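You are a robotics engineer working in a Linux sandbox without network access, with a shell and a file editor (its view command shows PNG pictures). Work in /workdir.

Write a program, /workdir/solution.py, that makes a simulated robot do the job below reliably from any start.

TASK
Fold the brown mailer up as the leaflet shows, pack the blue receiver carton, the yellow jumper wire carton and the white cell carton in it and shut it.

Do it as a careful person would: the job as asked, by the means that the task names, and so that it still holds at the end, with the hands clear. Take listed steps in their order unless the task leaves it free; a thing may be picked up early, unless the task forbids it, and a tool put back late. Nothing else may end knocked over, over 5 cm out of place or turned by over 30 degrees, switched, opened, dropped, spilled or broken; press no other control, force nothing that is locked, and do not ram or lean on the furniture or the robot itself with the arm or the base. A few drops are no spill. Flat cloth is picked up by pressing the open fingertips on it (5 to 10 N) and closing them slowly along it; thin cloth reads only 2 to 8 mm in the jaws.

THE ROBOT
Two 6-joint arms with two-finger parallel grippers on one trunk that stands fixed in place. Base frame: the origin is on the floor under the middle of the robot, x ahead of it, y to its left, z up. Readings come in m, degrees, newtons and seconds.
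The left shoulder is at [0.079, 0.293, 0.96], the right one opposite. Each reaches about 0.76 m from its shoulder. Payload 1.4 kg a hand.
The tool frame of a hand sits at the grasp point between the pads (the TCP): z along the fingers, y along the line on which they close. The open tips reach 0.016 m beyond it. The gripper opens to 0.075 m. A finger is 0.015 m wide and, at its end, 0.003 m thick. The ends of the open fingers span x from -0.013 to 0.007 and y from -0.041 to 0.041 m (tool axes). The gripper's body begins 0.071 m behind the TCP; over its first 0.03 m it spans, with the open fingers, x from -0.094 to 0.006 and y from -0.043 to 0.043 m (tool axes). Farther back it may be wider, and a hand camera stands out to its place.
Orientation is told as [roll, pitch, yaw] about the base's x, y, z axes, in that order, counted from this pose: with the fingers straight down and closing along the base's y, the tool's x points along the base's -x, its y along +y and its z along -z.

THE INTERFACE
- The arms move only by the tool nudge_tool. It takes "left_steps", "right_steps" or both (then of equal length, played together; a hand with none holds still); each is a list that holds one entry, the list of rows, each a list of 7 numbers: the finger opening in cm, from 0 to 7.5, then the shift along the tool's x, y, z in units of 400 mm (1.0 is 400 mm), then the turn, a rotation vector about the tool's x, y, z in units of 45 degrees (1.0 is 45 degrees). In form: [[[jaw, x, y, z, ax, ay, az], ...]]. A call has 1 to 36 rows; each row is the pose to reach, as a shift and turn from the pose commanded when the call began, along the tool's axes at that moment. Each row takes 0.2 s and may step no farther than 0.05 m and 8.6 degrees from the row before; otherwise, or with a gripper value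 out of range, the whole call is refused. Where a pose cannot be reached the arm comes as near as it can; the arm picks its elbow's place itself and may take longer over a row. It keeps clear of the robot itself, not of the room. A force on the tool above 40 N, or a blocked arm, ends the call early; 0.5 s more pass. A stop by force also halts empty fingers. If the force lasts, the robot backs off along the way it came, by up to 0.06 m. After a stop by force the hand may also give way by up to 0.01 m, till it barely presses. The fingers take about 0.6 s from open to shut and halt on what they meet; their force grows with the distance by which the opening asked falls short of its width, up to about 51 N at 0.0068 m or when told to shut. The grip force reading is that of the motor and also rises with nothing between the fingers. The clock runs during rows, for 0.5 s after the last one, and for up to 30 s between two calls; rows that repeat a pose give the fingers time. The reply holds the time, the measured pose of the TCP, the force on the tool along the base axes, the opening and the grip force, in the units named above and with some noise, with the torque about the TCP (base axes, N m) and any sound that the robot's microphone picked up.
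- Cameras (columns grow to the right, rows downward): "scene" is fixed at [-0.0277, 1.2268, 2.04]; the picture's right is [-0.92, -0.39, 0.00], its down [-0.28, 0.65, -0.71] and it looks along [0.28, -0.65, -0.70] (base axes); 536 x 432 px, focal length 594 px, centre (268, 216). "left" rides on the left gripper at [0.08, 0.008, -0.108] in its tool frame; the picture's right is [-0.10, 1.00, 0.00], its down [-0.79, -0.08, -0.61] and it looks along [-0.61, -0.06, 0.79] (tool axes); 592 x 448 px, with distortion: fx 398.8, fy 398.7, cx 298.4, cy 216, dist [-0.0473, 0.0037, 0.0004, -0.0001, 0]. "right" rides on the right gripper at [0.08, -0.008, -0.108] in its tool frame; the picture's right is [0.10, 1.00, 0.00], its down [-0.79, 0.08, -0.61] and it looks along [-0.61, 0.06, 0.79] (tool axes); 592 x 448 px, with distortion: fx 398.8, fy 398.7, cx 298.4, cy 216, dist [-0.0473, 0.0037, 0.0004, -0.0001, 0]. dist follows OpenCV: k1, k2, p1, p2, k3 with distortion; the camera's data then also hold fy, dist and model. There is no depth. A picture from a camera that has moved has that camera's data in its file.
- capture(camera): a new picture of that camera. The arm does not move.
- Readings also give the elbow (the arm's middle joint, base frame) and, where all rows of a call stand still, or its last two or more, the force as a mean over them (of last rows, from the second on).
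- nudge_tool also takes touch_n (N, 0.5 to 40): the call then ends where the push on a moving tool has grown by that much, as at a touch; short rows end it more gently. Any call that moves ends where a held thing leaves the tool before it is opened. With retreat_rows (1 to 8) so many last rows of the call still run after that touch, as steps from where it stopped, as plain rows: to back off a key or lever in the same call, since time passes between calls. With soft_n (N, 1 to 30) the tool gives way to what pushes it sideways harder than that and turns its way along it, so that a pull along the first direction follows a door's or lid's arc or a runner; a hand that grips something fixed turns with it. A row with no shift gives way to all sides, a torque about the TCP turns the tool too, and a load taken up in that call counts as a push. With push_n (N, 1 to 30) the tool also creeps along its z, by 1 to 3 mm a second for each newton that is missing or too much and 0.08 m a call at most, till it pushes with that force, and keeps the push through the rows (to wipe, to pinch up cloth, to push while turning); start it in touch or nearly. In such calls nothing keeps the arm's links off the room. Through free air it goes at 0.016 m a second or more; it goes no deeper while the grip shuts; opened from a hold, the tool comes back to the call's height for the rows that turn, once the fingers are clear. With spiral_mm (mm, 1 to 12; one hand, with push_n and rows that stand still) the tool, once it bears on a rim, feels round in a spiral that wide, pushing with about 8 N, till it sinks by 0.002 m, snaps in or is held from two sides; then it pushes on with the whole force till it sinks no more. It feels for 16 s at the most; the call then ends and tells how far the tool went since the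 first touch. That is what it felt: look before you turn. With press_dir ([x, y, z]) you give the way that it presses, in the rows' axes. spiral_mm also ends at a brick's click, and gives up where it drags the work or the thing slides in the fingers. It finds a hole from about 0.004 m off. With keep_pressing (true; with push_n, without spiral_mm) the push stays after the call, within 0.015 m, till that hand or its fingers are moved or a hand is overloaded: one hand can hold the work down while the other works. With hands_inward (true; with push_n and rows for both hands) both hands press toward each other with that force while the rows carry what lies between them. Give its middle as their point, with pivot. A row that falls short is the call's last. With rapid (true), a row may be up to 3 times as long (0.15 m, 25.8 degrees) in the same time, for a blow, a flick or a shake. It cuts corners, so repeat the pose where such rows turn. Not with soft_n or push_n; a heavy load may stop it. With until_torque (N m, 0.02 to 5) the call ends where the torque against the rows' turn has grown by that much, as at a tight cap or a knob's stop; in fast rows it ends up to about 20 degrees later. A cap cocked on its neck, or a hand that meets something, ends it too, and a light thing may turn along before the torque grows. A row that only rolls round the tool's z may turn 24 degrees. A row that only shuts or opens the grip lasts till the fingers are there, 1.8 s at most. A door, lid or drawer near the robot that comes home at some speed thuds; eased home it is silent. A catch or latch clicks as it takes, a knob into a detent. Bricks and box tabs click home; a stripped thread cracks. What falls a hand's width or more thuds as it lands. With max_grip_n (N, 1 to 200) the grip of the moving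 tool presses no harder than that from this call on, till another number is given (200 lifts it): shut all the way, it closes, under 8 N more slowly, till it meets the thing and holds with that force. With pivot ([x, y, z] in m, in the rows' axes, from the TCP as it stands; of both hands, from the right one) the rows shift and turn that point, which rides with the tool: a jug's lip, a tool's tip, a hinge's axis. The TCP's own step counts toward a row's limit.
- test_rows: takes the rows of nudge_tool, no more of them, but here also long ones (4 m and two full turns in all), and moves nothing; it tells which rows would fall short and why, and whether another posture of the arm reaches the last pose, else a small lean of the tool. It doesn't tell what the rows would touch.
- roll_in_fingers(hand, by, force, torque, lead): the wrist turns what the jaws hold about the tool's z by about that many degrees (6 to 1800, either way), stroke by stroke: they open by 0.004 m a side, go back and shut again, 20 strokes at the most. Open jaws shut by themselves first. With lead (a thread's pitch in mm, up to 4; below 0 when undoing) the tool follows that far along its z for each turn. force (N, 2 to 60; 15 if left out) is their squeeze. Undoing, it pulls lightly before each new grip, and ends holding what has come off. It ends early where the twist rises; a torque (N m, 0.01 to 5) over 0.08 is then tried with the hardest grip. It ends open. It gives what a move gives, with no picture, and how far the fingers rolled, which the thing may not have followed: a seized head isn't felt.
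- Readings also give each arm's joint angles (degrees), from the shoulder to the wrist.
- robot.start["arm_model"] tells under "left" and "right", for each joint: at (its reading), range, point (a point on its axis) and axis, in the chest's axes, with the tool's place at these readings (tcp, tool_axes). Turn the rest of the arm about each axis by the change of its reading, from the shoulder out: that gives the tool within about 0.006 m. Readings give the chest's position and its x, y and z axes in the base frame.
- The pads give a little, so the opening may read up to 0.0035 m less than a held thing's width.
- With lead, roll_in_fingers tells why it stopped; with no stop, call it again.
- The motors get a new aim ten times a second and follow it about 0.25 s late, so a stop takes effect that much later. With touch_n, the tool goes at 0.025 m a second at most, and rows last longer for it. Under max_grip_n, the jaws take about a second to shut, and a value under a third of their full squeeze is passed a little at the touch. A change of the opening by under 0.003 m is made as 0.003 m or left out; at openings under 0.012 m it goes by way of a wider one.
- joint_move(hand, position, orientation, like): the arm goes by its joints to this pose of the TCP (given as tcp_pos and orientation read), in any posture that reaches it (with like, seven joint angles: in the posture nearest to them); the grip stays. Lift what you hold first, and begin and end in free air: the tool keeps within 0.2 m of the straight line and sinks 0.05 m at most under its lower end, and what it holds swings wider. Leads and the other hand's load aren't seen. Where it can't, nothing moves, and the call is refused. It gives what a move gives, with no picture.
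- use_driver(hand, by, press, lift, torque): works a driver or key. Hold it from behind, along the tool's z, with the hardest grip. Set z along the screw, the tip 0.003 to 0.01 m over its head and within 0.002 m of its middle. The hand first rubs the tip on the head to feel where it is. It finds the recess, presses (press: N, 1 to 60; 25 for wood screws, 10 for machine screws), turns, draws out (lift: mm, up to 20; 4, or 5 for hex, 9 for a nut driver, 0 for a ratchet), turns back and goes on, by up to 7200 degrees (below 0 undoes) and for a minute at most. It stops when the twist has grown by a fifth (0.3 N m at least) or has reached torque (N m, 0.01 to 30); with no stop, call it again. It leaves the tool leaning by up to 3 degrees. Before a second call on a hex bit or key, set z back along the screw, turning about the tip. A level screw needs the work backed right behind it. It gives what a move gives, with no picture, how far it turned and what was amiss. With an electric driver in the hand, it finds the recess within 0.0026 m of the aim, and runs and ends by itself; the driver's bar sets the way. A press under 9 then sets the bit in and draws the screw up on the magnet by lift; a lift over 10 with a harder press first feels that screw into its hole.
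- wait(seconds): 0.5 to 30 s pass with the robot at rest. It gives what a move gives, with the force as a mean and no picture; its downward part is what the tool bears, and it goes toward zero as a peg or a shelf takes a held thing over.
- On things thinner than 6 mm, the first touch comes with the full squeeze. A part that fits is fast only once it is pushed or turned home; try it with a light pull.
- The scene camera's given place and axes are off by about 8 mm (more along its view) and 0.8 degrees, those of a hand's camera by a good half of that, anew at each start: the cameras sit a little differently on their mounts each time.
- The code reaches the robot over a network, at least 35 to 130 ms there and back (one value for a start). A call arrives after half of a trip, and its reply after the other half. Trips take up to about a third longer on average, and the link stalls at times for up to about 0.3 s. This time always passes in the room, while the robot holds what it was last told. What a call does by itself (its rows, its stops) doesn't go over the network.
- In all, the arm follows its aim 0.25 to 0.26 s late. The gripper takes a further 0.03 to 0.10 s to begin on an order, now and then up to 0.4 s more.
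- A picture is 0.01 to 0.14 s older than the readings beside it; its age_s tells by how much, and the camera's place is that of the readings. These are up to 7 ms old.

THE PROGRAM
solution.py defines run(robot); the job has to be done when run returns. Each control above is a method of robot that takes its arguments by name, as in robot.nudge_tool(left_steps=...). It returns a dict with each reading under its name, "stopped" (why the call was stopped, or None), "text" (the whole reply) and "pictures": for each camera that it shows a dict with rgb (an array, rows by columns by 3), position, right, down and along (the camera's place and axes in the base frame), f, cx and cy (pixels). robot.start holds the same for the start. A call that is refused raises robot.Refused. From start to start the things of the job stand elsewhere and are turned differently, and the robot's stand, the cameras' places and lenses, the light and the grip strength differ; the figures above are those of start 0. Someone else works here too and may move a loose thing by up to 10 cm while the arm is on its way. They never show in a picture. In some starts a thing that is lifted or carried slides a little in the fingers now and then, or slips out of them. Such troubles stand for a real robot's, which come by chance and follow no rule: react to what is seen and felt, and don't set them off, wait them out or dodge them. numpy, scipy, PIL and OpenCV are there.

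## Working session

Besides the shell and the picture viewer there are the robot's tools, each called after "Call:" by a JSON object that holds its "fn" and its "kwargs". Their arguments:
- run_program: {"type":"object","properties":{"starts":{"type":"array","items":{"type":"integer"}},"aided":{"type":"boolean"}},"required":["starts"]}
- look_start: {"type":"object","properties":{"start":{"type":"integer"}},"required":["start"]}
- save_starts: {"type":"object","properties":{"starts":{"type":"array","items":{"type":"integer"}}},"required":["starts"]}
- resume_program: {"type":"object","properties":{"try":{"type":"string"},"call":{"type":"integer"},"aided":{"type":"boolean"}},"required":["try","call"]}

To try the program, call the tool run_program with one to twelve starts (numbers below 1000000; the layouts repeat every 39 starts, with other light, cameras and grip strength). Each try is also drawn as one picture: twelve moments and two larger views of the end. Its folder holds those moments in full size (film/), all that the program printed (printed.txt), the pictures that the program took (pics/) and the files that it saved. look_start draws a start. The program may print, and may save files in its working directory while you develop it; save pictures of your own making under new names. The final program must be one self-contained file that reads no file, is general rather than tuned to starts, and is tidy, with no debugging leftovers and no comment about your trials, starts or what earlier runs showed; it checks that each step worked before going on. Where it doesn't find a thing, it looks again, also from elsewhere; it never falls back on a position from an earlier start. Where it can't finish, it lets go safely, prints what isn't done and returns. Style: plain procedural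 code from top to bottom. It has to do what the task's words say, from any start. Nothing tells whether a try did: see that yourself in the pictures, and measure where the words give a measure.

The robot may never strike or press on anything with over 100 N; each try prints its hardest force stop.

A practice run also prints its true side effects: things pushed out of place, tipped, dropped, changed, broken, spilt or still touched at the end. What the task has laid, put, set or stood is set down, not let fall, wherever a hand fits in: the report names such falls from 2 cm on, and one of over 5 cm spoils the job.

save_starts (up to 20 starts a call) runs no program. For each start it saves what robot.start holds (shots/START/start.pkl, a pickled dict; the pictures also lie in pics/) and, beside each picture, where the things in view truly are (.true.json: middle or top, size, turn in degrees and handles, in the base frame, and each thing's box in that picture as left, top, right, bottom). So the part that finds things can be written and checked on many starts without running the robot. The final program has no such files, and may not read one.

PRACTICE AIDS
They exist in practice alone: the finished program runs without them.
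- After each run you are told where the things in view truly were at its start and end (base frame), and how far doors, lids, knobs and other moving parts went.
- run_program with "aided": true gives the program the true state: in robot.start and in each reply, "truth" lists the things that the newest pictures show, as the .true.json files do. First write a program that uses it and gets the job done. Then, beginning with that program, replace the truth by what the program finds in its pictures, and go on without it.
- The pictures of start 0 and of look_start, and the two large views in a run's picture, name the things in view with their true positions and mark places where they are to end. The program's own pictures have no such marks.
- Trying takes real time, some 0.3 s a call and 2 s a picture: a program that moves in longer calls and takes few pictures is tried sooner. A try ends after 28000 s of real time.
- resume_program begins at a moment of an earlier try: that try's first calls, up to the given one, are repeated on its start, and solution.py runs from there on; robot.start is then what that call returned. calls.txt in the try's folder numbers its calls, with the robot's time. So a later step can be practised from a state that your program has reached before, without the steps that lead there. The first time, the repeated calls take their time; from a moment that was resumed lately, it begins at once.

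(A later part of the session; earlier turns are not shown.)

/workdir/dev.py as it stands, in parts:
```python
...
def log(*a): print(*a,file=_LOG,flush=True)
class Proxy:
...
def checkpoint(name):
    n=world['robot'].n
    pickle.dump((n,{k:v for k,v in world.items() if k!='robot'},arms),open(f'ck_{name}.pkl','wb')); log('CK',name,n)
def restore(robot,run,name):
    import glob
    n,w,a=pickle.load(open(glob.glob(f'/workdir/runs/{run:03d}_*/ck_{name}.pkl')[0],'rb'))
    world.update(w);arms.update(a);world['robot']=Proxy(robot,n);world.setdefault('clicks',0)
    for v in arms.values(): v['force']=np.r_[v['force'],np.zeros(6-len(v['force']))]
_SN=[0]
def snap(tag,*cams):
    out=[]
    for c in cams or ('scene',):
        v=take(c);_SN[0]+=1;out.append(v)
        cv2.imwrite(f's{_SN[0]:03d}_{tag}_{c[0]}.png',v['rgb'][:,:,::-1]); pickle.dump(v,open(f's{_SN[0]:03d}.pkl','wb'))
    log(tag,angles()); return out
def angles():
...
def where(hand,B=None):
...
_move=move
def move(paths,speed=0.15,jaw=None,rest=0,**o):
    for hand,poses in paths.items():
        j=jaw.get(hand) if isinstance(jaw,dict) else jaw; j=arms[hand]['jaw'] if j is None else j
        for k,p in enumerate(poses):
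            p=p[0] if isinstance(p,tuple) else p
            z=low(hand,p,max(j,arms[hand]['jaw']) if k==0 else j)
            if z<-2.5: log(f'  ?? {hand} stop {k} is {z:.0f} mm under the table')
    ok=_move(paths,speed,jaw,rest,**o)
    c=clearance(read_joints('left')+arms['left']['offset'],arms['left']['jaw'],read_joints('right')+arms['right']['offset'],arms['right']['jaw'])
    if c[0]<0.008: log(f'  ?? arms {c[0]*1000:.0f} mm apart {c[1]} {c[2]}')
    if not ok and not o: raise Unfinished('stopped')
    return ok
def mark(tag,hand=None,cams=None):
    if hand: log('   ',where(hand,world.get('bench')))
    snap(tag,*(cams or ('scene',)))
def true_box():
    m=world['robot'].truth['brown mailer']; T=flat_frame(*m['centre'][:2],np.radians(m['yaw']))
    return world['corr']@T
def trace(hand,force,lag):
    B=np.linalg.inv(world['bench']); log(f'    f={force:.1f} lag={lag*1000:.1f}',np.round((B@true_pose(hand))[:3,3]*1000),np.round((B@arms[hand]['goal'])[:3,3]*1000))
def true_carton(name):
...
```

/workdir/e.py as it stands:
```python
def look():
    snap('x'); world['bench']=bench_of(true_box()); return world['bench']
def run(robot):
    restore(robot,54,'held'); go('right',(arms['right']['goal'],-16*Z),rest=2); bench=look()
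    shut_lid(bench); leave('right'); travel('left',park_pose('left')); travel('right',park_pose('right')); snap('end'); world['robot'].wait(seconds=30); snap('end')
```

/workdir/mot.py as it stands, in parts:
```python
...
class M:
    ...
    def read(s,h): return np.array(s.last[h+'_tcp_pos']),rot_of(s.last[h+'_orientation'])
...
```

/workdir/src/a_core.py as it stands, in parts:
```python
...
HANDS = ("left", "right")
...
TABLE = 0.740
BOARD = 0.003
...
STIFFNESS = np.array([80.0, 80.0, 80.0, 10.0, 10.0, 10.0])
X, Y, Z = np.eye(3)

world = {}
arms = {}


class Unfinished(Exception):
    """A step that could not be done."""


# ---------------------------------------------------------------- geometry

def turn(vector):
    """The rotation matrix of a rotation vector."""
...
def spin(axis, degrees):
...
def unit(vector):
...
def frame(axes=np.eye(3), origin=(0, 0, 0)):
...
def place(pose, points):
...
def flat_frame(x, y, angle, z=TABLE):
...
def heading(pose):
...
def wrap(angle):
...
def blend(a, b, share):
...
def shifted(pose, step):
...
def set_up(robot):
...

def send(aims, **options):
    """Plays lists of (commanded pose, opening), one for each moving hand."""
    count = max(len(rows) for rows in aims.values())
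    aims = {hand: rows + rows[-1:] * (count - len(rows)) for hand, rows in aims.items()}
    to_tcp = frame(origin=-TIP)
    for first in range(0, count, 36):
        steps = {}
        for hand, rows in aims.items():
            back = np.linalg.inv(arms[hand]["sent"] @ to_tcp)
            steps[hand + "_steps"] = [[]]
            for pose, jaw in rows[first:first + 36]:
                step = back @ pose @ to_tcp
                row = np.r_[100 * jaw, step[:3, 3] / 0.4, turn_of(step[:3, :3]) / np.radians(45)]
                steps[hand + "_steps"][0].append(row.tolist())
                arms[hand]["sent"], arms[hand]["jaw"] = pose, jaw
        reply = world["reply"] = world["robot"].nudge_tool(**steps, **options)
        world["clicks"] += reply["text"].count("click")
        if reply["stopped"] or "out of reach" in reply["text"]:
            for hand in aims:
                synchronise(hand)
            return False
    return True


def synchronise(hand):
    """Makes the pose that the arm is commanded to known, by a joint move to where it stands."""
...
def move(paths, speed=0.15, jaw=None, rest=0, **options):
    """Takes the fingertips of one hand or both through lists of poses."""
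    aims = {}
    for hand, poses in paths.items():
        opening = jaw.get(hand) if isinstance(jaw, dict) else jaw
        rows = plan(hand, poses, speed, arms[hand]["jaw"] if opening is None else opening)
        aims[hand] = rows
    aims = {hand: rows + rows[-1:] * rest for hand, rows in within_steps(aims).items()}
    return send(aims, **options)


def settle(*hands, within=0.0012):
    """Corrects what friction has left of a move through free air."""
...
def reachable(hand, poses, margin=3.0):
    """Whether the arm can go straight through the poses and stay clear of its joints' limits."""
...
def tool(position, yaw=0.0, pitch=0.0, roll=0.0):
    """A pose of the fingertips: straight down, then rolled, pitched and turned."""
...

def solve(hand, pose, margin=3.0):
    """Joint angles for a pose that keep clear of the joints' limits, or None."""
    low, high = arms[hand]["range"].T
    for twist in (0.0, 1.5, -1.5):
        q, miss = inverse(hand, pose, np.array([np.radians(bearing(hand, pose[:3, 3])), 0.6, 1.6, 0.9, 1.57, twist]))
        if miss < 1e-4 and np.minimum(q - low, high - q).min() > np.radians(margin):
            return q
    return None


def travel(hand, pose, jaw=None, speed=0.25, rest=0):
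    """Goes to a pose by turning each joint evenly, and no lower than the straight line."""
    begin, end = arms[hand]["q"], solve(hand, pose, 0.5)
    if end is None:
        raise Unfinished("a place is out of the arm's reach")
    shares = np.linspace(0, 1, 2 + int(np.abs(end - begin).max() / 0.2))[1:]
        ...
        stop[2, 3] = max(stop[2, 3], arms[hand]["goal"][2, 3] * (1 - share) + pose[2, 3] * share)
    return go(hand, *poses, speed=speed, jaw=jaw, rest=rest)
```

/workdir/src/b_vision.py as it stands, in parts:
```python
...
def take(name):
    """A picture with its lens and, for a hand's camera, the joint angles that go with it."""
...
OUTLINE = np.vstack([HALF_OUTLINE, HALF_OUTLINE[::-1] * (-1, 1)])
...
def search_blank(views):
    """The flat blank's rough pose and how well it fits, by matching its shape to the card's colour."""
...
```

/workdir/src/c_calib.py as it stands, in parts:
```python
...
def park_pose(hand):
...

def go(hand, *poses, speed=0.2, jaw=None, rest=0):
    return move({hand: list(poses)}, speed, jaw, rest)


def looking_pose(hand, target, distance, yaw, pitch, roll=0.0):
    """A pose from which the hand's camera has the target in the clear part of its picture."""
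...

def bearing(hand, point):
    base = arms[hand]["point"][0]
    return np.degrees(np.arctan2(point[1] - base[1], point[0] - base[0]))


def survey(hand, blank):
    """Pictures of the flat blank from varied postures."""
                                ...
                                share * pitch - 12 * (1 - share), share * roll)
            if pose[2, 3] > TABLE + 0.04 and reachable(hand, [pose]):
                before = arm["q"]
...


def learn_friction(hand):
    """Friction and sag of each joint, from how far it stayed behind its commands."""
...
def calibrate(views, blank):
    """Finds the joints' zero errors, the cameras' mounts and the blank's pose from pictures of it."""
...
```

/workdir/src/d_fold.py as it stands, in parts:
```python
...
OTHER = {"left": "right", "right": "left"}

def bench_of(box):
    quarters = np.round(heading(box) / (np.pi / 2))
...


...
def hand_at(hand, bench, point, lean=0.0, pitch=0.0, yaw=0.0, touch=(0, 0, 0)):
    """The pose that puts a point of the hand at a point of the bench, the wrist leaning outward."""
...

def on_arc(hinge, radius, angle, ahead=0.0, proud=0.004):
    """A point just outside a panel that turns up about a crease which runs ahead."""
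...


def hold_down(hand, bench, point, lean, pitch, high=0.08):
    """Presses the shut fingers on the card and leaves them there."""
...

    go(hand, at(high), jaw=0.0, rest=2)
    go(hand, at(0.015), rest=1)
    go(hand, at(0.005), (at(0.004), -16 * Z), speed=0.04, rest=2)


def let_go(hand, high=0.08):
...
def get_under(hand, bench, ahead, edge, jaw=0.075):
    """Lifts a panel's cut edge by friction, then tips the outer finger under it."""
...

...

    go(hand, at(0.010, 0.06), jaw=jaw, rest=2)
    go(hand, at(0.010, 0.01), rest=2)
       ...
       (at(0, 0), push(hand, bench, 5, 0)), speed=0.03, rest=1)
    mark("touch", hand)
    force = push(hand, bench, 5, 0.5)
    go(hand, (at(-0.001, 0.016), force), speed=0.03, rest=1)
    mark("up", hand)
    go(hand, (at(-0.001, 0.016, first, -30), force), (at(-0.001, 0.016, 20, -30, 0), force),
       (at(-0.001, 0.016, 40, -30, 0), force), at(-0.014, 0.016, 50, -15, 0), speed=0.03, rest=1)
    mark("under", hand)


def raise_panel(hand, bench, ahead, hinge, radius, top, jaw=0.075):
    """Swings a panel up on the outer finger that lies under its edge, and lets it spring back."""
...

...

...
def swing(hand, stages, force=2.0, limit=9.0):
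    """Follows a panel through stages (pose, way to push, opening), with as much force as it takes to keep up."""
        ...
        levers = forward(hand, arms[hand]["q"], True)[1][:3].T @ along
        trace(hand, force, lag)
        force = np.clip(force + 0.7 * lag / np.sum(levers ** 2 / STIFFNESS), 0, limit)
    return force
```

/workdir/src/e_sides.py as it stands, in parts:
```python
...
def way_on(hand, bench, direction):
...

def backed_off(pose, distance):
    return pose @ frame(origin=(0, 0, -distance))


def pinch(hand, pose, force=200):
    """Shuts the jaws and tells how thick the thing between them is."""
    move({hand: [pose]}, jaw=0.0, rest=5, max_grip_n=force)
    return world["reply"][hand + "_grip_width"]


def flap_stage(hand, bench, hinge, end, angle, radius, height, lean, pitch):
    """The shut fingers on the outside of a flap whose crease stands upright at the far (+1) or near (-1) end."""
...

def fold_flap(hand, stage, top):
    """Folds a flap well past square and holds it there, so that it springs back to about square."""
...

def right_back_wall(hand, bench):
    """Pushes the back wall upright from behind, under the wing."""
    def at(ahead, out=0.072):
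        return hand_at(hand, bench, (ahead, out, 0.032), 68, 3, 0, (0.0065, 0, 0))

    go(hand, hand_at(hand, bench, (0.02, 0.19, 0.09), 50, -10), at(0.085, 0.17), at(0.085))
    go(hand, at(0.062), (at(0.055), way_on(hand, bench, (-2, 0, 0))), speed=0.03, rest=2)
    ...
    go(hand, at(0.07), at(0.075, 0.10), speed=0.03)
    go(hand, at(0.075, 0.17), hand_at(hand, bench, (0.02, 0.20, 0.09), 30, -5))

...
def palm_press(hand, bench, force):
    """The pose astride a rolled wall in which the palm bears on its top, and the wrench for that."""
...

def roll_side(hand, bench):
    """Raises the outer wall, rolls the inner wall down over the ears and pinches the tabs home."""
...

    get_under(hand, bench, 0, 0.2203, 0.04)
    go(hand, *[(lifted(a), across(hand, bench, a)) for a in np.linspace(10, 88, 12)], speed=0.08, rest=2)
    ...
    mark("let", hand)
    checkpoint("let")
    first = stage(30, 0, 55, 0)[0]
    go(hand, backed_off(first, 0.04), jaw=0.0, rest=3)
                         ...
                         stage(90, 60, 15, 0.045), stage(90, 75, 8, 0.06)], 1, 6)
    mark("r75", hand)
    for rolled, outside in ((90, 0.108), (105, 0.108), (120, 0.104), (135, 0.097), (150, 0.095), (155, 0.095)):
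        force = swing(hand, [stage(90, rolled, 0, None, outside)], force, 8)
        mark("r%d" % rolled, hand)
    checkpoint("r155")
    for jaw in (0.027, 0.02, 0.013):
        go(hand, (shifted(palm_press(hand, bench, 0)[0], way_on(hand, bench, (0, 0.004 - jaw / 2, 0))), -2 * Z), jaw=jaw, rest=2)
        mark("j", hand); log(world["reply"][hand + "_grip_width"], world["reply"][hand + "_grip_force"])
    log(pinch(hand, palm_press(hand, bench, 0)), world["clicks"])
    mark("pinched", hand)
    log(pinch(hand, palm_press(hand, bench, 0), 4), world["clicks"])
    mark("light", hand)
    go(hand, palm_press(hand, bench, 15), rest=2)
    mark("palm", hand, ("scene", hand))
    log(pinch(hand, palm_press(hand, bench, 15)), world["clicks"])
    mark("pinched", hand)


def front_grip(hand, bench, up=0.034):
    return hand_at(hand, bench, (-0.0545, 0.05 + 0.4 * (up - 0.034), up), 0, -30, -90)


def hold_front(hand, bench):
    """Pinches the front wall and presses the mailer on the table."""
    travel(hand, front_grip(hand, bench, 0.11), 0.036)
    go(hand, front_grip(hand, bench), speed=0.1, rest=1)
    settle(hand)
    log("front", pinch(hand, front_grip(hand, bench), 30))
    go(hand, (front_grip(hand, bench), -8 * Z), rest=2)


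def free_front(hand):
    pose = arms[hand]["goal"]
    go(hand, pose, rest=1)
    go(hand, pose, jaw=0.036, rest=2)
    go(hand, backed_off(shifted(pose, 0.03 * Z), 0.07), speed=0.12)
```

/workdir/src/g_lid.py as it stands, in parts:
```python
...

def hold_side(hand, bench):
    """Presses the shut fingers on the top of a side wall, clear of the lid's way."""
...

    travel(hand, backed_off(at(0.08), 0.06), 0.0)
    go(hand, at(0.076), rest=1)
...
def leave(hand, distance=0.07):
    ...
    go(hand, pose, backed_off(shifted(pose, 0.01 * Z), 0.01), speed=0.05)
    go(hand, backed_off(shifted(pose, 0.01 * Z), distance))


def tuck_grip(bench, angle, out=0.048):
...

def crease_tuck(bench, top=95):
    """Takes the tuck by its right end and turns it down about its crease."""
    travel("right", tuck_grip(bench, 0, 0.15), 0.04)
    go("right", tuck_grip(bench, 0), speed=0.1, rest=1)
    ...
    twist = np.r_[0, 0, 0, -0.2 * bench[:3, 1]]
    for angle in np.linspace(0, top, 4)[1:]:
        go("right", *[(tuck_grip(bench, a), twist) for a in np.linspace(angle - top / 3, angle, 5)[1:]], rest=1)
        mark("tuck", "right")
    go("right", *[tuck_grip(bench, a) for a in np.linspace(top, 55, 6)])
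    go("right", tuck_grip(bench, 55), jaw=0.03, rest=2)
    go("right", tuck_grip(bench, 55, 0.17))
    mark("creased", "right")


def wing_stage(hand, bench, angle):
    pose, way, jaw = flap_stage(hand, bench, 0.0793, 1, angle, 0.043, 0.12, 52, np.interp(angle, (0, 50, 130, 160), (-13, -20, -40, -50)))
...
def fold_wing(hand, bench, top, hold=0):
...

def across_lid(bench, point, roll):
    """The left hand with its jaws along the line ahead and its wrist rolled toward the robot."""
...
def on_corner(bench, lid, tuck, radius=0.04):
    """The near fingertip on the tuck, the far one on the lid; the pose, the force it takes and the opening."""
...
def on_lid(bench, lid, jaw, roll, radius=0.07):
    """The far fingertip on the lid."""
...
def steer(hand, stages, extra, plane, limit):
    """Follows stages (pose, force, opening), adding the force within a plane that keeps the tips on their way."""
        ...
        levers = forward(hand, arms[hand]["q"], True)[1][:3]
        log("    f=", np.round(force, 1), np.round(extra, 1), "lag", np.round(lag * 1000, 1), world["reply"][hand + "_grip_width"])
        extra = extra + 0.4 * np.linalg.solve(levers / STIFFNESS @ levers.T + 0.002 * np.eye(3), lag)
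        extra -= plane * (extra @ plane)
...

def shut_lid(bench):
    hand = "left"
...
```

```bash
cd /workdir; cp -r src src_old; python3 - <<'E'
s=open('src/a_core.py').read()
s=s.replace('''class Unfinished(Exception):
    """A step that could not be done."""
''','''class Unfinished(Exception):
    """A step that could not be done."""


class Hindered(Exception):
    """A move that ended before its goal."""
''')
s=s.replace('''            for hand in aims:
                synchronise(hand)
            return False
    return True
''','''            for hand in aims:
                synchronise(hand)
            raise Hindered(reply["stopped"] or "a pose was out of reach")
''')
s=s.replace('''    return send(aims, **options)


def settle''','''    send(aims, **options)


def go(hand, *poses, speed=0.2, jaw=None, rest=0):
    move({hand: list(poses)}, speed, jaw, rest)


def settle''')
s=s.replace('''def solve(hand, pose, margin=3.0):''','''def bearing(hand, point):
    base = arms[hand]["point"][0]
    return np.degrees(np.arctan2(point[1] - base[1], point[0] - base[0]))


def solve(hand, pose, margin=3.0):''')
s=s.replace('''def travel(''','''def fits(hand, pose, margin=8.0):
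    """Whether the arm reaches a pose with room to spare and the gripper stays clear of the robot's own shelf."""
    corners = place(pose, np.vstack([GRIPPER_BODY, GRIPPER_CAMERA]))
    return bool(np.all((corners[:, 0] > 0.18) | (corners[:, 2] > 0.93))) and solve(hand, pose, margin) is not None


def travel(''')
s=s.replace('''        raise Unfinished("a place is out of the arm's reach")''','''        raise Hindered("a pose was out of reach")''')
s=s.replace("    return go(hand, *poses, speed=speed","    go(hand, *poses, speed=speed")
s=s.replace('''X, Y, Z = np.eye(3)
''','''X, Y, Z = np.eye(3)
GRIPPER_BODY = np.array([(x, y, z) for x in (-0.094, 0.008) for y in (-0.045, 0.045) for z in (-0.075, -0.107)])
GRIPPER_CAMERA = np.array([(x, y, z) for x in (0.072, 0.104) for y in (-0.022, 0.022) for z in (-0.12, -0.152)])
''')
open('src/a_core.py','w').write(s)
s=open('src/c_calib.py').read()
s=s.replace('''def go(hand, *poses, speed=0.2, jaw=None, rest=0):
    return move({hand: list(poses)}, speed, jaw, rest)


''','')
s=s.replace('''def bearing(hand, point):
    base = arms[hand]["point"][0]
    return np.degrees(np.arctan2(point[1] - base[1], point[0] - base[0]))


''','')
s=s.replace("if pose[2, 3] > TABLE + 0.04 and reachable(hand, [pose]):","if pose[2, 3] > TABLE + 0.05 and reachable(hand, [pose]) and fits(hand, pose, 3):")
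s+='''

def find_mailer():
    """Finds the flat blank and calibrates both arms and all cameras on it."""
    for hand in HANDS:
        synchronise(hand)
    move({hand: [park_pose(hand)] for hand in HANDS}, 0.2, 0.075, 2)
    scene = take("scene")
    blank, score = search_blank([scene] + [take(hand) for hand in HANDS])
    views = []
    for hand in HANDS:
        views += survey(hand, blank)
        travel(hand, park_pose(hand))
        learn_friction(hand)
    world.update(box=calibrate(views, blank), angles={})
    log("found", score, len(views), world["calibration"], world["box"][:2, 3], np.degrees(heading(world["box"])))
'''
open('src/c_calib.py','w').write(s)

s=open('src/d_fold.py').read()
s=s.replace('''    mark("touch", hand)
''','').replace('''    mark("up", hand)
''','').replace('''    mark("under", hand)
''','')
a=s.index('def raise_panel'); b=s.index('def across')
s=s[:a]+s[b:]
s=s.replace('''def bench_of(box):''','''def bench_of(box=None):
    box = world["box"] if box is None else box''')
s=s.replace('''def on_arc(''','''def backed_off(pose, distance):
    return pose @ frame(origin=(0, 0, -distance))


def stand_by(hand, jaw=None):
    """Takes a hand to its side of the mailer, from where its camera sees it."""
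    bench = flat_frame(*world["place"], 0)
    travel(hand, hand_at(hand, bench, (-0.08, 0.2, 0.19), 12, -17, -45), jaw, rest=2)


def on_arc(''')
s=s.replace("        trace(hand, force, lag)\n","")
s+='''

# ----------------------------------------------------- front and back walls
# The blank is first turned until its lid points to the left.

PRESS_SPOTS = np.array([(x * side, y, 0) for side in (1, -1)
                        for x, y in ((0.11, -0.083), (0.125, 0), (0.11, 0.083), (0.105, 0.175), (0.19, 0))])
BLANK_MIDDLE = np.array([0.0, 0.05, 0.0])


def turning_path(blank, count=25):
    """Poses that turn the blank about its own middle while they take it to the work place."""
    angle = heading(blank) - 2 * np.pi * (heading(blank) > np.radians(150))
    begin, end = place(blank, BLANK_MIDDLE)[:2], world["place"] + BLANK_MIDDLE[:2]
    return [flat_frame(*(begin + share * (end - begin)), angle * (1 - share)) @ frame(origin=-BLANK_MIDDLE)
            for share in np.linspace(0, 1, count)]


def pressing_pose(hand, blank, spot, height):
    point = place(blank, spot)
    pitch = np.interp(point[0], (0.28, 0.34, 0.5, 0.6), (5, -12, -15, -35))
    return hand_at(hand, flat_frame(*point[:2], 0), (0, 0, height), 20, pitch)


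def stroke(path, press=9.0):
    """Slides the flat blank along a path under the shut fingers of both hands."""
    stages = path[0], path[len(path) // 2], path[-1]
    points = np.array([place(blank, PRESS_SPOTS) for blank in stages])
    usable = {hand: [i for i, spot in enumerate(PRESS_SPOTS) if points[:, i, 0].min() > world["near"] + 0.02
                     and all(fits(hand, pressing_pose(hand, blank, spot, 0.003)) for blank in stages)] for hand in HANDS}
    pairs = [(np.clip(points[:, i, 1] - points[:, j, 1], 0, 0.24).min() - 0.3 * np.abs(points[:, (i, j), 0] - 0.42).max(), i, j)
             for i in usable["left"] for j in usable["right"] if (points[:, i, 1] - points[:, j, 1]).min() > 0.14]
    if not pairs:
        return False
    spots = dict(zip(HANDS, PRESS_SPOTS[list(max(pairs)[1:])]))
    log("stroke", spots)

    def at(hand, blank, height=0.003):
        return pressing_pose(hand, blank, spots[hand], height)

    def drag(hand, a, b):
        step = (at(hand, b) - at(hand, a))[:3, 3]
        return at(hand, b), press * (0.6 * step / (np.linalg.norm(step) + 1e-4) - Z)

    for hand in HANDS:
        travel(hand, at(hand, path[0], 0.07), 0.0)
    move({hand: [at(hand, path[0], 0.015)] for hand in HANDS}, rest=1)
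    move({hand: [at(hand, path[0], 0.004), (at(hand, path[0]), -press * Z)] for hand in HANDS}, 0.04, rest=2)
    move({hand: [drag(hand, a, b) for a, b in zip(path, path[1:])] for hand in HANDS}, 0.3, rest=2)
    move({hand: [(at(hand, path[-1]), -2 * Z), at(hand, path[-1], 0.02), at(hand, path[-1], 0.07)] for hand in HANDS}, 0.08)
    world["box"] = path[-1]
    return True


def turn_blank():
    """One stroke toward the work place, as long a one as the hands can make."""
    first = turning_path(world["box"])
    turns = max(1, np.ceil(abs(wrap(heading(first[1]) - heading(first[0]))) * 24 / np.radians(48)))
    for count in (turns, turns + 1, 2 * turns + 1):
        if stroke(turning_path(world["box"], int(16 * count + 1))[:17]):
            break
    else:
        raise Unfinished("the hands can't slide the mailer to the work place")
    for hand in HANDS:
        stand_by(hand, 0.075)
    look_flat()


def blank_in_place():
    return np.linalg.norm(world["box"][:2, 3] - world["place"]) < 0.018 and abs(heading(world["box"])) < np.radians(9)


def wall_stage(hand, bench, angle, ahead, leans):
    """The shut fingers on the outside of the front or back wall."""
    pose = hand_at(hand, bench, on_arc(0.054, 0.05, angle, ahead), np.clip(115 - angle, *leans), -10)
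    return pose, across(hand, bench, angle), 0.0


def raise_back_wall():
    """Swings lid and back wall up by the tuck's edge, then folds the wall well past upright and holds it there."""
    hand, bench = "left", bench_of()

    def edge(angle, out=0.0):
        return hand_at(hand, bench, on_arc(0.054, 0.213 + out, angle, 0, 0.0015), 48, -15, 0, (0, 0.0375, 0))

    def stage(angle):
        return wall_stage(hand, bench, angle, 0, (25, 65))

    hold_down("right", bench, (0, 0.035), 52, -10)
    get_under(hand, bench, 0, 0.2815)
    go(hand, *[edge(angle) for angle in np.linspace(5, 115, 12)], speed=0.1, rest=3)
    mark("raised", hand)
    go(hand, *[edge(angle) for angle in np.linspace(115, 44, 6)], edge(44, 0.04), speed=0.1)
    go(hand, hand_at(hand, bench, (0, 0.27, 0.09), 65, -10), jaw=0.0, rest=3)
    go(hand, backed_off(stage(42)[0], 0.1), stage(42)[0], speed=0.1)
    swing(hand, [stage(angle) for angle in np.linspace(55, 142, 8)], 0.5, 6)
    mark("over", hand)
    world["robot"].wait(seconds=25)
    go(hand, *[stage(angle)[0] for angle in np.linspace(135, 66, 8)], backed_off(stage(66)[0], 0.08), speed=0.08)
    let_go("right", 0.05)
    go(hand, hand_at(hand, bench, (-0.02, 0.22, 0.12), 30, -10))
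    for hand in HANDS:
        stand_by(hand, 0.075)
    look("left", "back")


def raise_front_wall():
    """Tips the blank by its lid to get the fingers under the front wall, and folds that like the back wall."""
    hand, bench = "right", bench_of()

    def lid(angle, radius=0.195):
        return hand_at("left", bench, on_arc(0.054, radius, angle, 0, -0.004), 0, -10)

    def stage(angle):
        return wall_stage(hand, bench, angle, 0.03, (50, 62))

    def low(out, up):
        return hand_at(hand, bench, (0.03, out, up), 62, -10)

    travel(hand, low(0.15, 0.06), 0.0)
    travel("left", hand_at("left", bench, (0, 0.17, 0.27), 10, -20), 0.0)
    go("left", lid(96, 0.26), lid(96))
    go("left", *[lid(angle) for angle in np.linspace(96, 52, 10)], speed=0.08, rest=2)
    mark("tipped", "left")
    go(hand, low(0.13, 0.012), low(0.102, 0.005), rest=1)
    settle(hand)
    go("left", *[lid(angle) for angle in np.linspace(52, 100, 10)], speed=0.08, rest=2)
    hold_down("left", bench, (-0.02, 0.012), 0, -10)
    mark("held", hand)
    swing(hand, [stage(angle) for angle in np.arange(15, 146, 10)], 4)
    mark("over", hand)
    world["robot"].wait(seconds=25)
    go(hand, *[stage(angle)[0] for angle in np.linspace(140, 66, 8)], backed_off(stage(66)[0], 0.05), speed=0.06)
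    stand_by(hand, 0.075)
    look(hand, "front", "back")
    let_go("left", 0.11)
'''
s=s.replace('''    go(hand, at(high), jaw=0.0, rest=2)
    go(hand, at(0.015), rest=1)''','''    travel(hand, at(high), 0.0, rest=2)
    go(hand, at(0.015), rest=1)''')
s=s.replace("    go(hand, at(0.010, 0.06), jaw=jaw, rest=2)","    travel(hand, at(0.010, 0.06), jaw, rest=2)")
open('src/d_fold.py','w').write(s)

s=open('src/e_sides.py').read()
s=s.replace('''def backed_off(pose, distance):
    return pose @ frame(origin=(0, 0, -distance))


''','''def beside(hand, jaw=0.0):
    travel(hand, hand_at(hand, bench_of(), (0, 0.22, 0.12), 45, -15), jaw)


''')
a=s.index('def fold_flap'); b=s.index('def right_back_wall')
s=s[:a]+'''def fold_flap(hand, stage, top, hold=20):
    """Folds a flap well past square and holds it there, so that it springs back to about square."""
    first = stage(-35)[0]
    go(hand, backed_off(first, 0.07), jaw=0.0)
    go(hand, first, stage(-10)[0], speed=0.08)
    swing(hand, [stage(angle) for angle in np.linspace(5, top, 12)], 1.5, 5.5)
    mark("flap", hand)
    world["robot"].wait(seconds=hold)
    go(hand, *[stage(angle)[0] for angle in np.linspace(top - 10, 62, 6)], backed_off(stage(62)[0], 0.07), speed=0.08)


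def fold_back_ear(hand):
    def stage(angle):
        return flap_stage(hand, bench, 0.0873, 1, angle, np.interp(angle, (-35, -10), (0.045, 0.037)), 0.03,
                          np.interp(angle, (0, 90), (60, 52)), np.interp(angle, (0, 50, 130), (-5, -15, -40)))

    bench = bench_of()
    fold_flap(hand, stage, 155)


def fold_front_ear(hand):
    def stage(angle):
        return flap_stage(hand, bench, 0.0873, -1, angle, 0.037, 0.036, 28, np.interp(angle, (0, 90, 140), (-30, -20, -12)))

    bench = bench_of()
    go(hand, hand_at(hand, bench, (-0.06, 0.17, 0.12), 30, -30))
    fold_flap(hand, stage, 142)


'''+s[b:]
s=s.replace("def right_back_wall(hand, bench):","def right_back_wall(hand):").replace('''    go(hand, hand_at(hand, bench, (0.02, 0.19, 0.09), 50, -10), at(0.085, 0.17), at(0.085))''','''    bench = bench_of()
    go(hand, hand_at(hand, bench, (0.02, 0.19, 0.09), 50, -10), at(0.085, 0.16), at(0.085), jaw=0.0)''').replace("at(0.075, 0.17)","at(0.075, 0.16)").replace("(ahead, out, 0.032), 68","(ahead, out, 0.034), 66")
s=s.replace("def roll_side(hand, bench):","def roll_side(hand):").replace("    get_under(hand, bench, 0, 0.2203, 0.04)","    bench = bench_of()\n    get_under(hand, bench, 0, 0.2203, 0.04)")
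a=s.index('    mark("r75", hand)')
s=s[:a].replace('''    checkpoint("let")
''','')+'''    mark("r75", hand)
    swing(hand, [stage(90, rolled, 0, None, outside) for rolled, outside in
                 ((90, 0.108), (105, 0.108), (120, 0.104), (135, 0.097), (150, 0.095), (155, 0.095))], force, 8)
    mark("r155", hand)
    astride = palm_press(hand, bench, 0)[0]
    for jaw in (0.027, 0.02, 0.013):
        go(hand, (shifted(astride, way_on(hand, bench, (0, 0.004 - jaw / 2, 0))), -2 * Z), jaw=jaw, rest=2)
    log(pinch(hand, astride), world["clicks"])
    mark("pinched", hand)
    pinch(hand, astride, 4)
    go(hand, palm_press(hand, bench, 15), rest=2)
    log(pinch(hand, palm_press(hand, bench, 15)), world["clicks"])
    mark("pinched", hand)
    go(hand, astride, rest=1)
    go(hand, shifted(astride, 0.005 * Z), jaw=0.03, rest=3)
    go(hand, backed_off(shifted(astride, 0.03 * Z), 0.05), hand_at(hand, bench, (-0.06, 0.13, 0.13), 5, -30), speed=0.12)


def front_grip(hand, bench, up=0.034):
    return hand_at(hand, bench, (-0.0545, 0.05 + 0.4 * (up - 0.034), up), 0, -30, -90)


def grip_front(hand, bench):
    """Pinches the front wall."""
    travel(hand, front_grip(hand, bench, 0.11), 0.036)
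    go(hand, front_grip(hand, bench), speed=0.1, rest=1)
    settle(hand)
    log("front", pinch(hand, front_grip(hand, bench), 30))


def hold_front(hand):
    """Pinches the front wall and presses the mailer on the table."""
    grip_front(hand, bench_of())
    go(hand, (arms[hand]["goal"], -8 * Z), rest=2)


def free_front(hand):
    pose = arms[hand]["goal"]
    go(hand, pose, rest=1)
    go(hand, pose, jaw=0.036, rest=2)
    go(hand, backed_off(shifted(pose, 0.03 * Z), 0.07), speed=0.12)
    stand_by(hand, 0.075)


def carry_round():
    """Turns the mailer by its front wall until the lid points ahead, and keeps it held there."""
    hand, box = "left", world["box"]
    world["place"] = np.array([0.44, 0.155])
    target = flat_frame(*world["place"], -np.pi / 2)
    grip_front(hand, box @ frame(spin(Z, 90)))
    grip = np.linalg.inv(box) @ arms[hand]["goal"]
    stand_by("right")
    path = [frame(blend(box, target, share)[:3, :3], blend(box, target, share ** 2)[:3, 3]) for share in np.linspace(0, 1, 12)]
    go(hand, *[shifted(stop @ grip, 0.005 * Z) for stop in path], speed=0.06, rest=1)
    settle(hand)
    go(hand, target @ grip, (target @ grip, -8 * Z), speed=0.03, rest=2)
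    world["box"] = target


def fold_side(hand):
    sign = "+" if hand == "right" else "-"
    stand_by(hand, 0.075)
    look(hand, "back")
    beside(hand)
    if hand == "right":
        right_back_wall(hand)
    fold_back_ear(hand)
    fold_front_ear(hand)
    stand_by(hand, 0.075)
    look(hand, "back", "back ear" + sign, "front ear" + sign)
    checkpoint("ears" + sign)
    if hand == "right":
        beside(hand)
        right_back_wall(hand)
    roll_side(hand)
    stand_by(hand, 0.075)
    look(hand, "outer" + sign, "inner" + sign)
'''
open('src/e_sides.py','w').write(s)

s=open('src/g_lid.py').read()
a=s.index('def wing_stage'); b=s.index('def across_lid')
s=s[:a]+'''def fold_wing(hand, top):
    def stage(angle):
        pose, way, jaw = flap_stage(hand, bench, 0.0793, 1, angle, 0.043, 0.12, 52,
                                    np.interp(angle, (0, 50, 130, 160), (-13, -20, -40, -50)))
        return shifted(pose, 0.002 * bench[:3, 0]), way, jaw

    bench = bench_of()
    beside(hand)
    fold_flap(hand, stage, top)
    stand_by(hand, 0.075)
    look(hand, "lid", "wing+" if hand == "right" else "wing-")


'''+s[b:]
s=s.replace("def hold_side(hand, bench):","def hold_side(hand):").replace("    travel(hand, backed_off(at(0.08), 0.06), 0.0)","    bench = bench_of()\n    travel(hand, backed_off(at(0.08), 0.06), 0.0)")
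s=s.replace("    go(hand, backed_off(shifted(pose, 0.01 * Z), distance))","    go(hand, backed_off(shifted(pose, 0.01 * Z), distance))\n    stand_by(hand, 0.075)")
s=s.replace("def crease_tuck(bench, top=95):","def crease_tuck(top=95):").replace('''    travel("right", tuck_grip(bench, 0, 0.15), 0.04)''','''    bench = bench_of()
    travel("right", tuck_grip(bench, 0, 0.15), 0.04)''')
s=s.replace('''    for angle in np.linspace(0, top, 4)[1:]:
        go("right", *[(tuck_grip(bench, a), twist) for a in np.linspace(angle - top / 3, angle, 5)[1:]], rest=1)
        mark("tuck", "right")
''','''    go("right", *[(tuck_grip(bench, angle), twist) for angle in np.linspace(0, top, 13)[1:]], rest=1)
    mark("tuck", "right")
''').replace('''    mark("creased", "right")
''','''    stand_by("right", 0.075)
    look("right", "lid", "tuck")
''')
s=s.replace('''        log("    f=", np.round(force, 1), np.round(extra, 1), "lag", np.round(lag * 1000, 1), world["reply"][hand + "_grip_width"])
''','')
a=s.index('def shut_lid')
s=s[:a]+'''def shut_lid():
    hand, bench = "left", bench_of()
    first = on_corner(bench, 0, 45)[0]
    travel(hand, shifted(first, 0.04 * Z + 0.08 * bench[:3, 1]), 0.045)
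    go(hand, shifted(first, 0.04 * Z), shifted(first, 0.01 * Z), rest=1)
    settle(hand)
    extra = np.zeros(3)
    for part in (((3, 55), (8, 65), (14, 75), (20, 85), (26, 94), (32, 102), (38, 108)), ((44, 112), (50, 113), (55, 113)),
                 ((59, 113),), ((63, 112),)):
        extra = steer(hand, [on_corner(bench, lid, tuck) for lid, tuck in part], extra, bench[:3, 1], 2.5)
        mark("l%d" % part[-1][0], hand)
    steer(hand, [on_lid(bench, *stage) for stage in ((66, 0.05, 32), (70, 0.056, 25), (74, 0.06, 15), (79, 0.06, 8),
                                                     (85, 0.06, 0), (90, 0.06, 0))], np.zeros(3), bench[:3, 1], 8)
    go(hand, (on_lid(bench, 90, 0.06, 0)[0], -12 * Z), rest=2)
    mark("pressed", hand)
    world["robot"].wait(seconds=30)
    let_go(hand)
    stand_by(hand, 0.075)
'''
open('src/g_lid.py','w').write(s)

open('src/f_pack.py','w').write('''# ------------------------------------------------------------- the cartons
# A carton's frame stands on the table under its middle, with x along its length.

CARTONS = {"blue": (0.062, 0.042, 0.017), "yellow": (0.070, 0.038, 0.016), "white": (0.050, 0.036, 0.018)}
GRIP = tool((0.002, 0, 0.007), 0, -30)


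def footprint(name, pose):
    length, width, _ = CARTONS[name]
    return place(pose, np.array([(1, 1, 0), (-1, 1, 0), (-1, -1, 0), (1, -1, 0)]) * (length, width, 0) / 2)[:, :2]


def room_from(polygons, point):
    """How far a point lies outside the nearest of some polygons."""
    return -max([cv2.pointPolygonTest(np.float32(corners), (float(point[0]), float(point[1])), True)
                 for corners in polygons] + [-1.0])


def other_footprints(name):
    return [footprint(other, pose) for other, pose in world["cartons"].items() if other != name]


def outline_at(box):
    return place(box, np.c_[OUTLINE, np.zeros(len(OUTLINE))])[:, :2]


def dragging_pose(point):
    """The shut fingertips at a point, with the wrist leaning so that the arm can follow, or None."""
    distance = np.linalg.norm((point - arms["right"]["point"][0])[:2])
    for lean in (0, 15, -15, 30, 45):
        pitch = np.interp(distance, (0.3, 0.5, 0.7), (0, -20, -55)) + lean
        pose = tool(point, bearing("right", point) * np.clip((distance - 0.3) / 0.2, 0, 1), pitch)
        if pitch < 37 and fits("right", pose):
            return pose
    return None


def drag(name, goals, obstacles):
    """Slides a carton under the fingertips to the nearest of some places to which the way is free."""
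    begin = world["cartons"][name][:3, 3] + CARTONS[name][2] * Z
    obstacles = obstacles + other_footprints(name)

    def cost(goal):
        way = [min(room_from(obstacles, begin[:2] + share * (goal - begin[:2])), 0.045) for share in np.linspace(0, 1, 9)]
        return np.linalg.norm(goal - begin[:2]) + 10 * (way[0] - min(way)) + 10 * max(0, 0.06 - room_from(obstacles, goal))

    goal = np.r_[min(goals, key=cost), begin[2]]
    path = [dragging_pose(begin + share * (goal - begin)) for share in np.linspace(0, 1, 5)]
    if any(pose is None for pose in path):
        raise Unfinished(f"the {name} carton is out of reach")
    log("drag", name, begin, goal)
    travel("right", shifted(path[0], 0.07 * Z), 0.0, rest=2)
    go("right", shifted(path[0], 0.012 * Z), rest=1)
    settle("right")
    go("right", (path[0], -5 * Z), speed=0.03, rest=2)
    go("right", *[(pose, 2.5 * unit(goal - begin) - 5 * Z) for pose in path], speed=0.07, rest=2)
    go("right", (path[-1], -Z), shifted(path[-1], 0.02 * Z), shifted(path[-1], 0.07 * Z), speed=0.08)
    world["cartons"][name] = shifted(world["cartons"][name], goal - begin)
    look_carton(name)


def clear_cartons():
    """Slides every carton out of the room that the mailer and the hands need for the folding."""
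    x, y = world["place"]
    needed = [outline_at(box) for box in turning_path(world["box"], 13)]
    needed.append(np.array([(x - 0.12, y), (x - 0.2, y - 0.1), (x - 0.1, y - 0.22), (x + 0.16, y - 0.22), (x + 0.24, y - 0.1), (x + 0.2, y)]))
    for _ in range(9):
        rooms = {name: min(room_from(needed, corner) for corner in footprint(name, pose)) for name, pose in world["cartons"].items()}
        crowding = [name for name in rooms if rooms[name] < 0.004]
        if not crowding:
            return
        goals = [np.array((a, b)) for a in np.arange(max(world["near"] + 0.04, 0.25), min(world["far"] - 0.02, 0.68), 0.015)
                 for b in np.arange(world["right"], y - 0.15, 0.01) if room_from(needed, (a, b)) > 0.046]
        if not goals:
            break
        drag(min(crowding, key=lambda name: world["cartons"][name][1, 3]), goals, [outline_at(world["box"])])
    raise Unfinished("there is no room to fold the mailer")


def walls_outline(margin=0.0):
    corners = np.array([(1, 1, 0), (-1, 1, 0), (-1, -1, 0), (1, -1, 0)]) * (0.0925 + margin, 0.056 + margin, 0)
    return place(world["box"], corners)[:, :2]


def grasp_of(name):
    """The carton's frame, turned so that the hand can take it with its usual grip, or None."""
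    for half in sorted((0, 180), key=lambda half: abs(wrap(heading(world["cartons"][name]) + np.radians(half - 45)))):
        carton = world["cartons"][name] @ frame(spin(Z, half))
        pose = carton @ GRIP
        tips = place(carton, [(0, side * (CARTONS[name][1] / 2 + 0.013), 0) for side in (1, -1)])
        hand = place(pose, np.vstack([GRIPPER_BODY, GRIPPER_CAMERA, np.zeros(3)]))
        if (fits("right", pose) and fits("right", shifted(pose, 0.09 * Z))
                and min(room_from(other_footprints(name), tip) for tip in tips) > 0.013
                and min(room_from([walls_outline()], corner) for corner in hand) > 0.012):
            return carton
    return None


def pick(name):
    """Takes a carton from the table; tells whether it is in the hand."""
    jaw = CARTONS[name][1] + 0.022
    travel("right", shifted(grasp_of(name) @ GRIP, 0.1 * Z), 0.075)
    go("right", shifted(grasp_of(name) @ GRIP, 0.04 * Z), rest=2)
    look_carton(name, False)
    if grasp_of(name) is None:
        return False
    pose = grasp_of(name) @ GRIP
    go("right", shifted(pose, 0.04 * Z), shifted(pose, 0.02 * Z), jaw=jaw, rest=1)
    settle("right")
    go("right", pose, speed=0.06, rest=1)
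    settle("right")
    width = pinch("right", pose, 20)
    log("picked", name, width)
    go("right", shifted(pose, 0.09 * Z), speed=0.12)
    return abs(width - CARTONS[name][1]) < 0.005


def set_down(name, across):
    """Lowers the carton in the hand on the mailer's floor and lets go of it."""
    pose = bench_of() @ frame(origin=(0.002, across, BOARD)) @ GRIP
    travel("right", shifted(pose, 0.09 * Z), speed=0.2, rest=1)
    settle("right")
    go("right", shifted(pose, 0.012 * Z), speed=0.08, rest=1)
    settle("right")
    go("right", (pose, -2.5 * Z), speed=0.03, rest=2)
    mark("down", "right")
    go("right", pose, jaw=CARTONS[name][1] + 0.006, rest=3)
    go("right", shifted(pose, 0.09 * Z), speed=0.1)
    del world["cartons"][name]


def spread(width):
    """Opens the fingers between the first two cartons to make room for the third."""
    pose = bench_of() @ tool((0.003, 0, BOARD + 0.006), 0, -30)
    go("right", shifted(pose, 0.09 * Z), jaw=0.0, rest=1)
    go("right", shifted(pose, 0.025 * Z), speed=0.1, rest=1)
    settle("right")
    go("right", pose, speed=0.05, rest=1)
    for jaw in np.linspace(0.012, width, 5):
        go("right", pose, jaw=jaw, rest=1)
    go("right", pose, jaw=0.035, rest=1)
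    go("right", shifted(pose, 0.09 * Z), speed=0.1)


def fetch():
    """Gets one of the cartons that are left into the hand, sliding it within reach first if need be."""
    for _ in range(8):
        handy = np.array([0.43, -0.1])
        names = sorted(world["cartons"], key=lambda name: (grasp_of(name) is None, np.linalg.norm(world["cartons"][name][:2, 3] - handy)))
        if grasp_of(names[0]) is None:
            goals = [handy + (a, b) for a in np.linspace(-0.04, 0.04, 5) for b in np.linspace(-0.035, 0.02, 4)]
            drag(names[0], goals, [walls_outline()])
        elif pick(names[0]):
            return names[0]
    raise Unfinished("a carton can't be picked up")


def pack():
    for across in (0.03, -0.03, 0.0):
        if not across:
            spread(CARTONS[next(iter(world["cartons"]))][1] + 0.015)
            mark("spread"); cartons()
        set_down(fetch(), across)
        mark("packed"); cartons()
    stand_by("right", 0.075)
''')
open('src/h_main.py','w').write('''# ------------------------------------------------------------------ the job

def choose_place():
    """Keeps the work within the stretch of table on which the things lie."""
    outline = outline_at(world["box"])
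    corners = np.vstack([footprint(name, pose) for name, pose in world["cartons"].items()])
    world["near"] = min(walls_outline()[:, 0].min(), corners[:, 0].min())
    world["far"] = max(outline[:, 0].max(), corners[:, 0].max(), 0.62)
    world["right"] = min(-0.15, min(pose[1, 3] for pose in world["cartons"].values()))
    world["place"] = np.array([np.clip(world["far"] - 0.235, 0.4, 0.43), 0.13])


def stage_found():
    find_mailer()
    find_cartons()
    choose_place()


def stage_placed():
    clear_cartons()
    for _ in range(8):
        if not blank_in_place():
            turn_blank()


def stage_back():
    for hand in HANDS:
        stand_by(hand, 0.075)
    look("left")
    raise_back_wall()


def stage_front():
    raise_front_wall()


def stage_round():
    carry_round()


def stage_right():
    fold_side("right")


def stage_left():
    free_front("left")
    look("right")
    hold_front("right")
    fold_side("left")
    free_front("right")
    look("right")


def stage_packed():
    pack()


def stage_wings():
    for hand, top in (("right", 170), ("left", 160)):
        look(OTHER[hand])
        hold_front(OTHER[hand])
        look(hand)
        fold_wing(hand, top)
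        free_front(OTHER[hand])


def stage_tuck():
    look("left")
    hold_side("left")
    look("right")
    crease_tuck()
    leave("left")


def stage_shut():
    look("right")
    hold_side("right")
    look("left", "lid", "tuck")
    shut_lid()
    leave("right")
    look("left", "lid")
    for hand in HANDS:
        travel(hand, park_pose(hand))


STAGES = ["found", "placed", "back", "front", "round", "right", "left", "packed", "wings", "tuck", "shut"]
''')

s=open('dev.py').read()
s=s.replace('''    ok=_move(paths,speed,jaw,rest,**o)
''','''    _move(paths,speed,jaw,rest,**o)
''').replace('''    if not ok and not o: raise Unfinished('stopped')
    return ok
''','')
s=s.replace("    if hand: log('   ',where(hand,world.get('bench')))","    if hand: log('   ',where(hand,bench_of()))")
a=s.index('def true_box'); b=s.index('def trace')
s=s[:a]+'''def raw_box():
    T=world['robot'].truth; m=T['brown mailer']; yaw=np.radians(m['yaw']); P=[(0,0)];Q=[m['centre'][:2]]
    for k,p in (('front wall',(0,-0.054)),('back wall',(0,0.054)),('left outer wall',(-0.0909,0)),('right outer wall',(0.0909,0))):
        t=T.get('brown mailer '+k)
        if t and t['n']==m['n']: P.append(p);Q.append(t['pivot'][:2])
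    P=np.array(P);Q=np.array(Q)
    f=least_squares(lambda v:np.r_[((P@turn(Z*v[2])[:2,:2].T+v[:2])-Q).ravel()/0.0003,(v[2]-yaw)/0.005],np.r_[Q[0],yaw]).x
    return flat_frame(*f)
def true_box(): return world['corr']@raw_box()
NAMES={'front':'front wall','back':'back wall','lid':'lid','tuck':'tuck flap'}
for _s,_w in (('+','right'),('-','left')):
    NAMES.update({'front ear'+_s:_w+' front ear','back ear'+_s:_w+' back ear','wing'+_s:_w+' lid wing','outer'+_s:_w+' outer wall','top'+_s:_w+' wall top','inner'+_s:_w+' inner wall'})
def true_angles():
    T=world['robot'].truth; return {k:T['brown mailer '+v]['now'] for k,v in NAMES.items() if 'brown mailer '+v in T}
def keep(tag,views,**more):
    _SN[0]+=1; n=world['robot'].n
    for v in views: cv2.imwrite(f"s{_SN[0]:03d}_{tag}_{v['name'][0]}.png",v['rgb'][:,:,::-1])
    pickle.dump(dict(tag=tag,views=views,world={k:v for k,v in world.items() if k!='robot'},arms=arms,box=true_box(),angles=true_angles(),
        cartons={c:true_carton(c) for c in CARTONS if any(k.startswith(c) for k in world['robot'].truth)},truth=world['robot'].truth,n=n,**more),open(f'k{_SN[0]:03d}.pkl','wb'))
def look(hand,*names):
    views=[take(hand),take('scene')]; keep('look',views,names=names)
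    d=np.linalg.inv(world['box'])@true_box(); world['box']=true_box(); world['angles']=true_angles()
    log('look',hand[0],names,angles(),'moved',np.round(d[:2,3]*1000),round(np.degrees(heading(d)),1))
def look_flat(): look('right')
def look_carton(name,move_there=True):
    if move_there:
        p=world['cartons'][name][:3,3]
        travel('right',carton_view(p),0.075,rest=2)
    keep('carton',[take('right'),take('scene')],name=name)
    d=np.linalg.inv(world['cartons'][name])@true_carton(name); world['cartons'][name]=true_carton(name); log('carton',name,world['cartons'][name][:2,3],'moved',np.round(d[:2,3]*1000),round(np.degrees(heading(d))))
def carton_view(point):
    for pitch in (10,0,-10,20,-20,-30,30):
        for yaw in (0,30,-30,60):
            pose=looking_pose('right',point,0.26,bearing('right',point)+yaw,pitch)
            if pose[2,3]>TABLE+0.06 and fits('right',pose): return pose
    raise Unfinished('no view')
def find_cartons():
    take('scene'); world['corr']=world['box']@np.linalg.inv(raw_box())
    for p in ((0.3,-0.12),(0.45,-0.12),(0.62,-0.1)):
        travel('right',carton_view(np.r_[p,TABLE]),0.075,rest=2); keep('search',[take('right'),take('scene')])
    world['cartons']={n:true_carton(n) for n in CARTONS}
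def stages(robot,run=None,after=None,last='shut'):
    if run: restore(robot,run,after)
    else: set_up(Proxy(robot))
    try:
        for s in STAGES[STAGES.index(after)+1 if after else 0:STAGES.index(last)+1]:
            globals()['stage_'+s](); checkpoint(s)
    except Exception: log(traceback.format_exc()[-900:]); snap('fail','scene','left','right')
'''+s[b:]
s=s.replace("pickle.dump((n,{k:v for k,v in world.items() if k!='robot'},arms),","pickle.dump((n,dict({k:v for k,v in world.items() if k!='robot'},_truth=world['robot'].truth),arms),")
s=s.replace("world.setdefault('clicks',0)","world['robot'].truth=world.pop('_truth',{})")
s=s.replace("; pickle.dump(v,open(f's{_SN[0]:03d}.pkl','wb'))","")
open('dev.py','w').write(s)
open('e.py','w').write("def run(robot): stages(robot)\n")
E
python3 build.py; python3 -c "import solution"; rm -f log.txt
```

```text
(no output)
```

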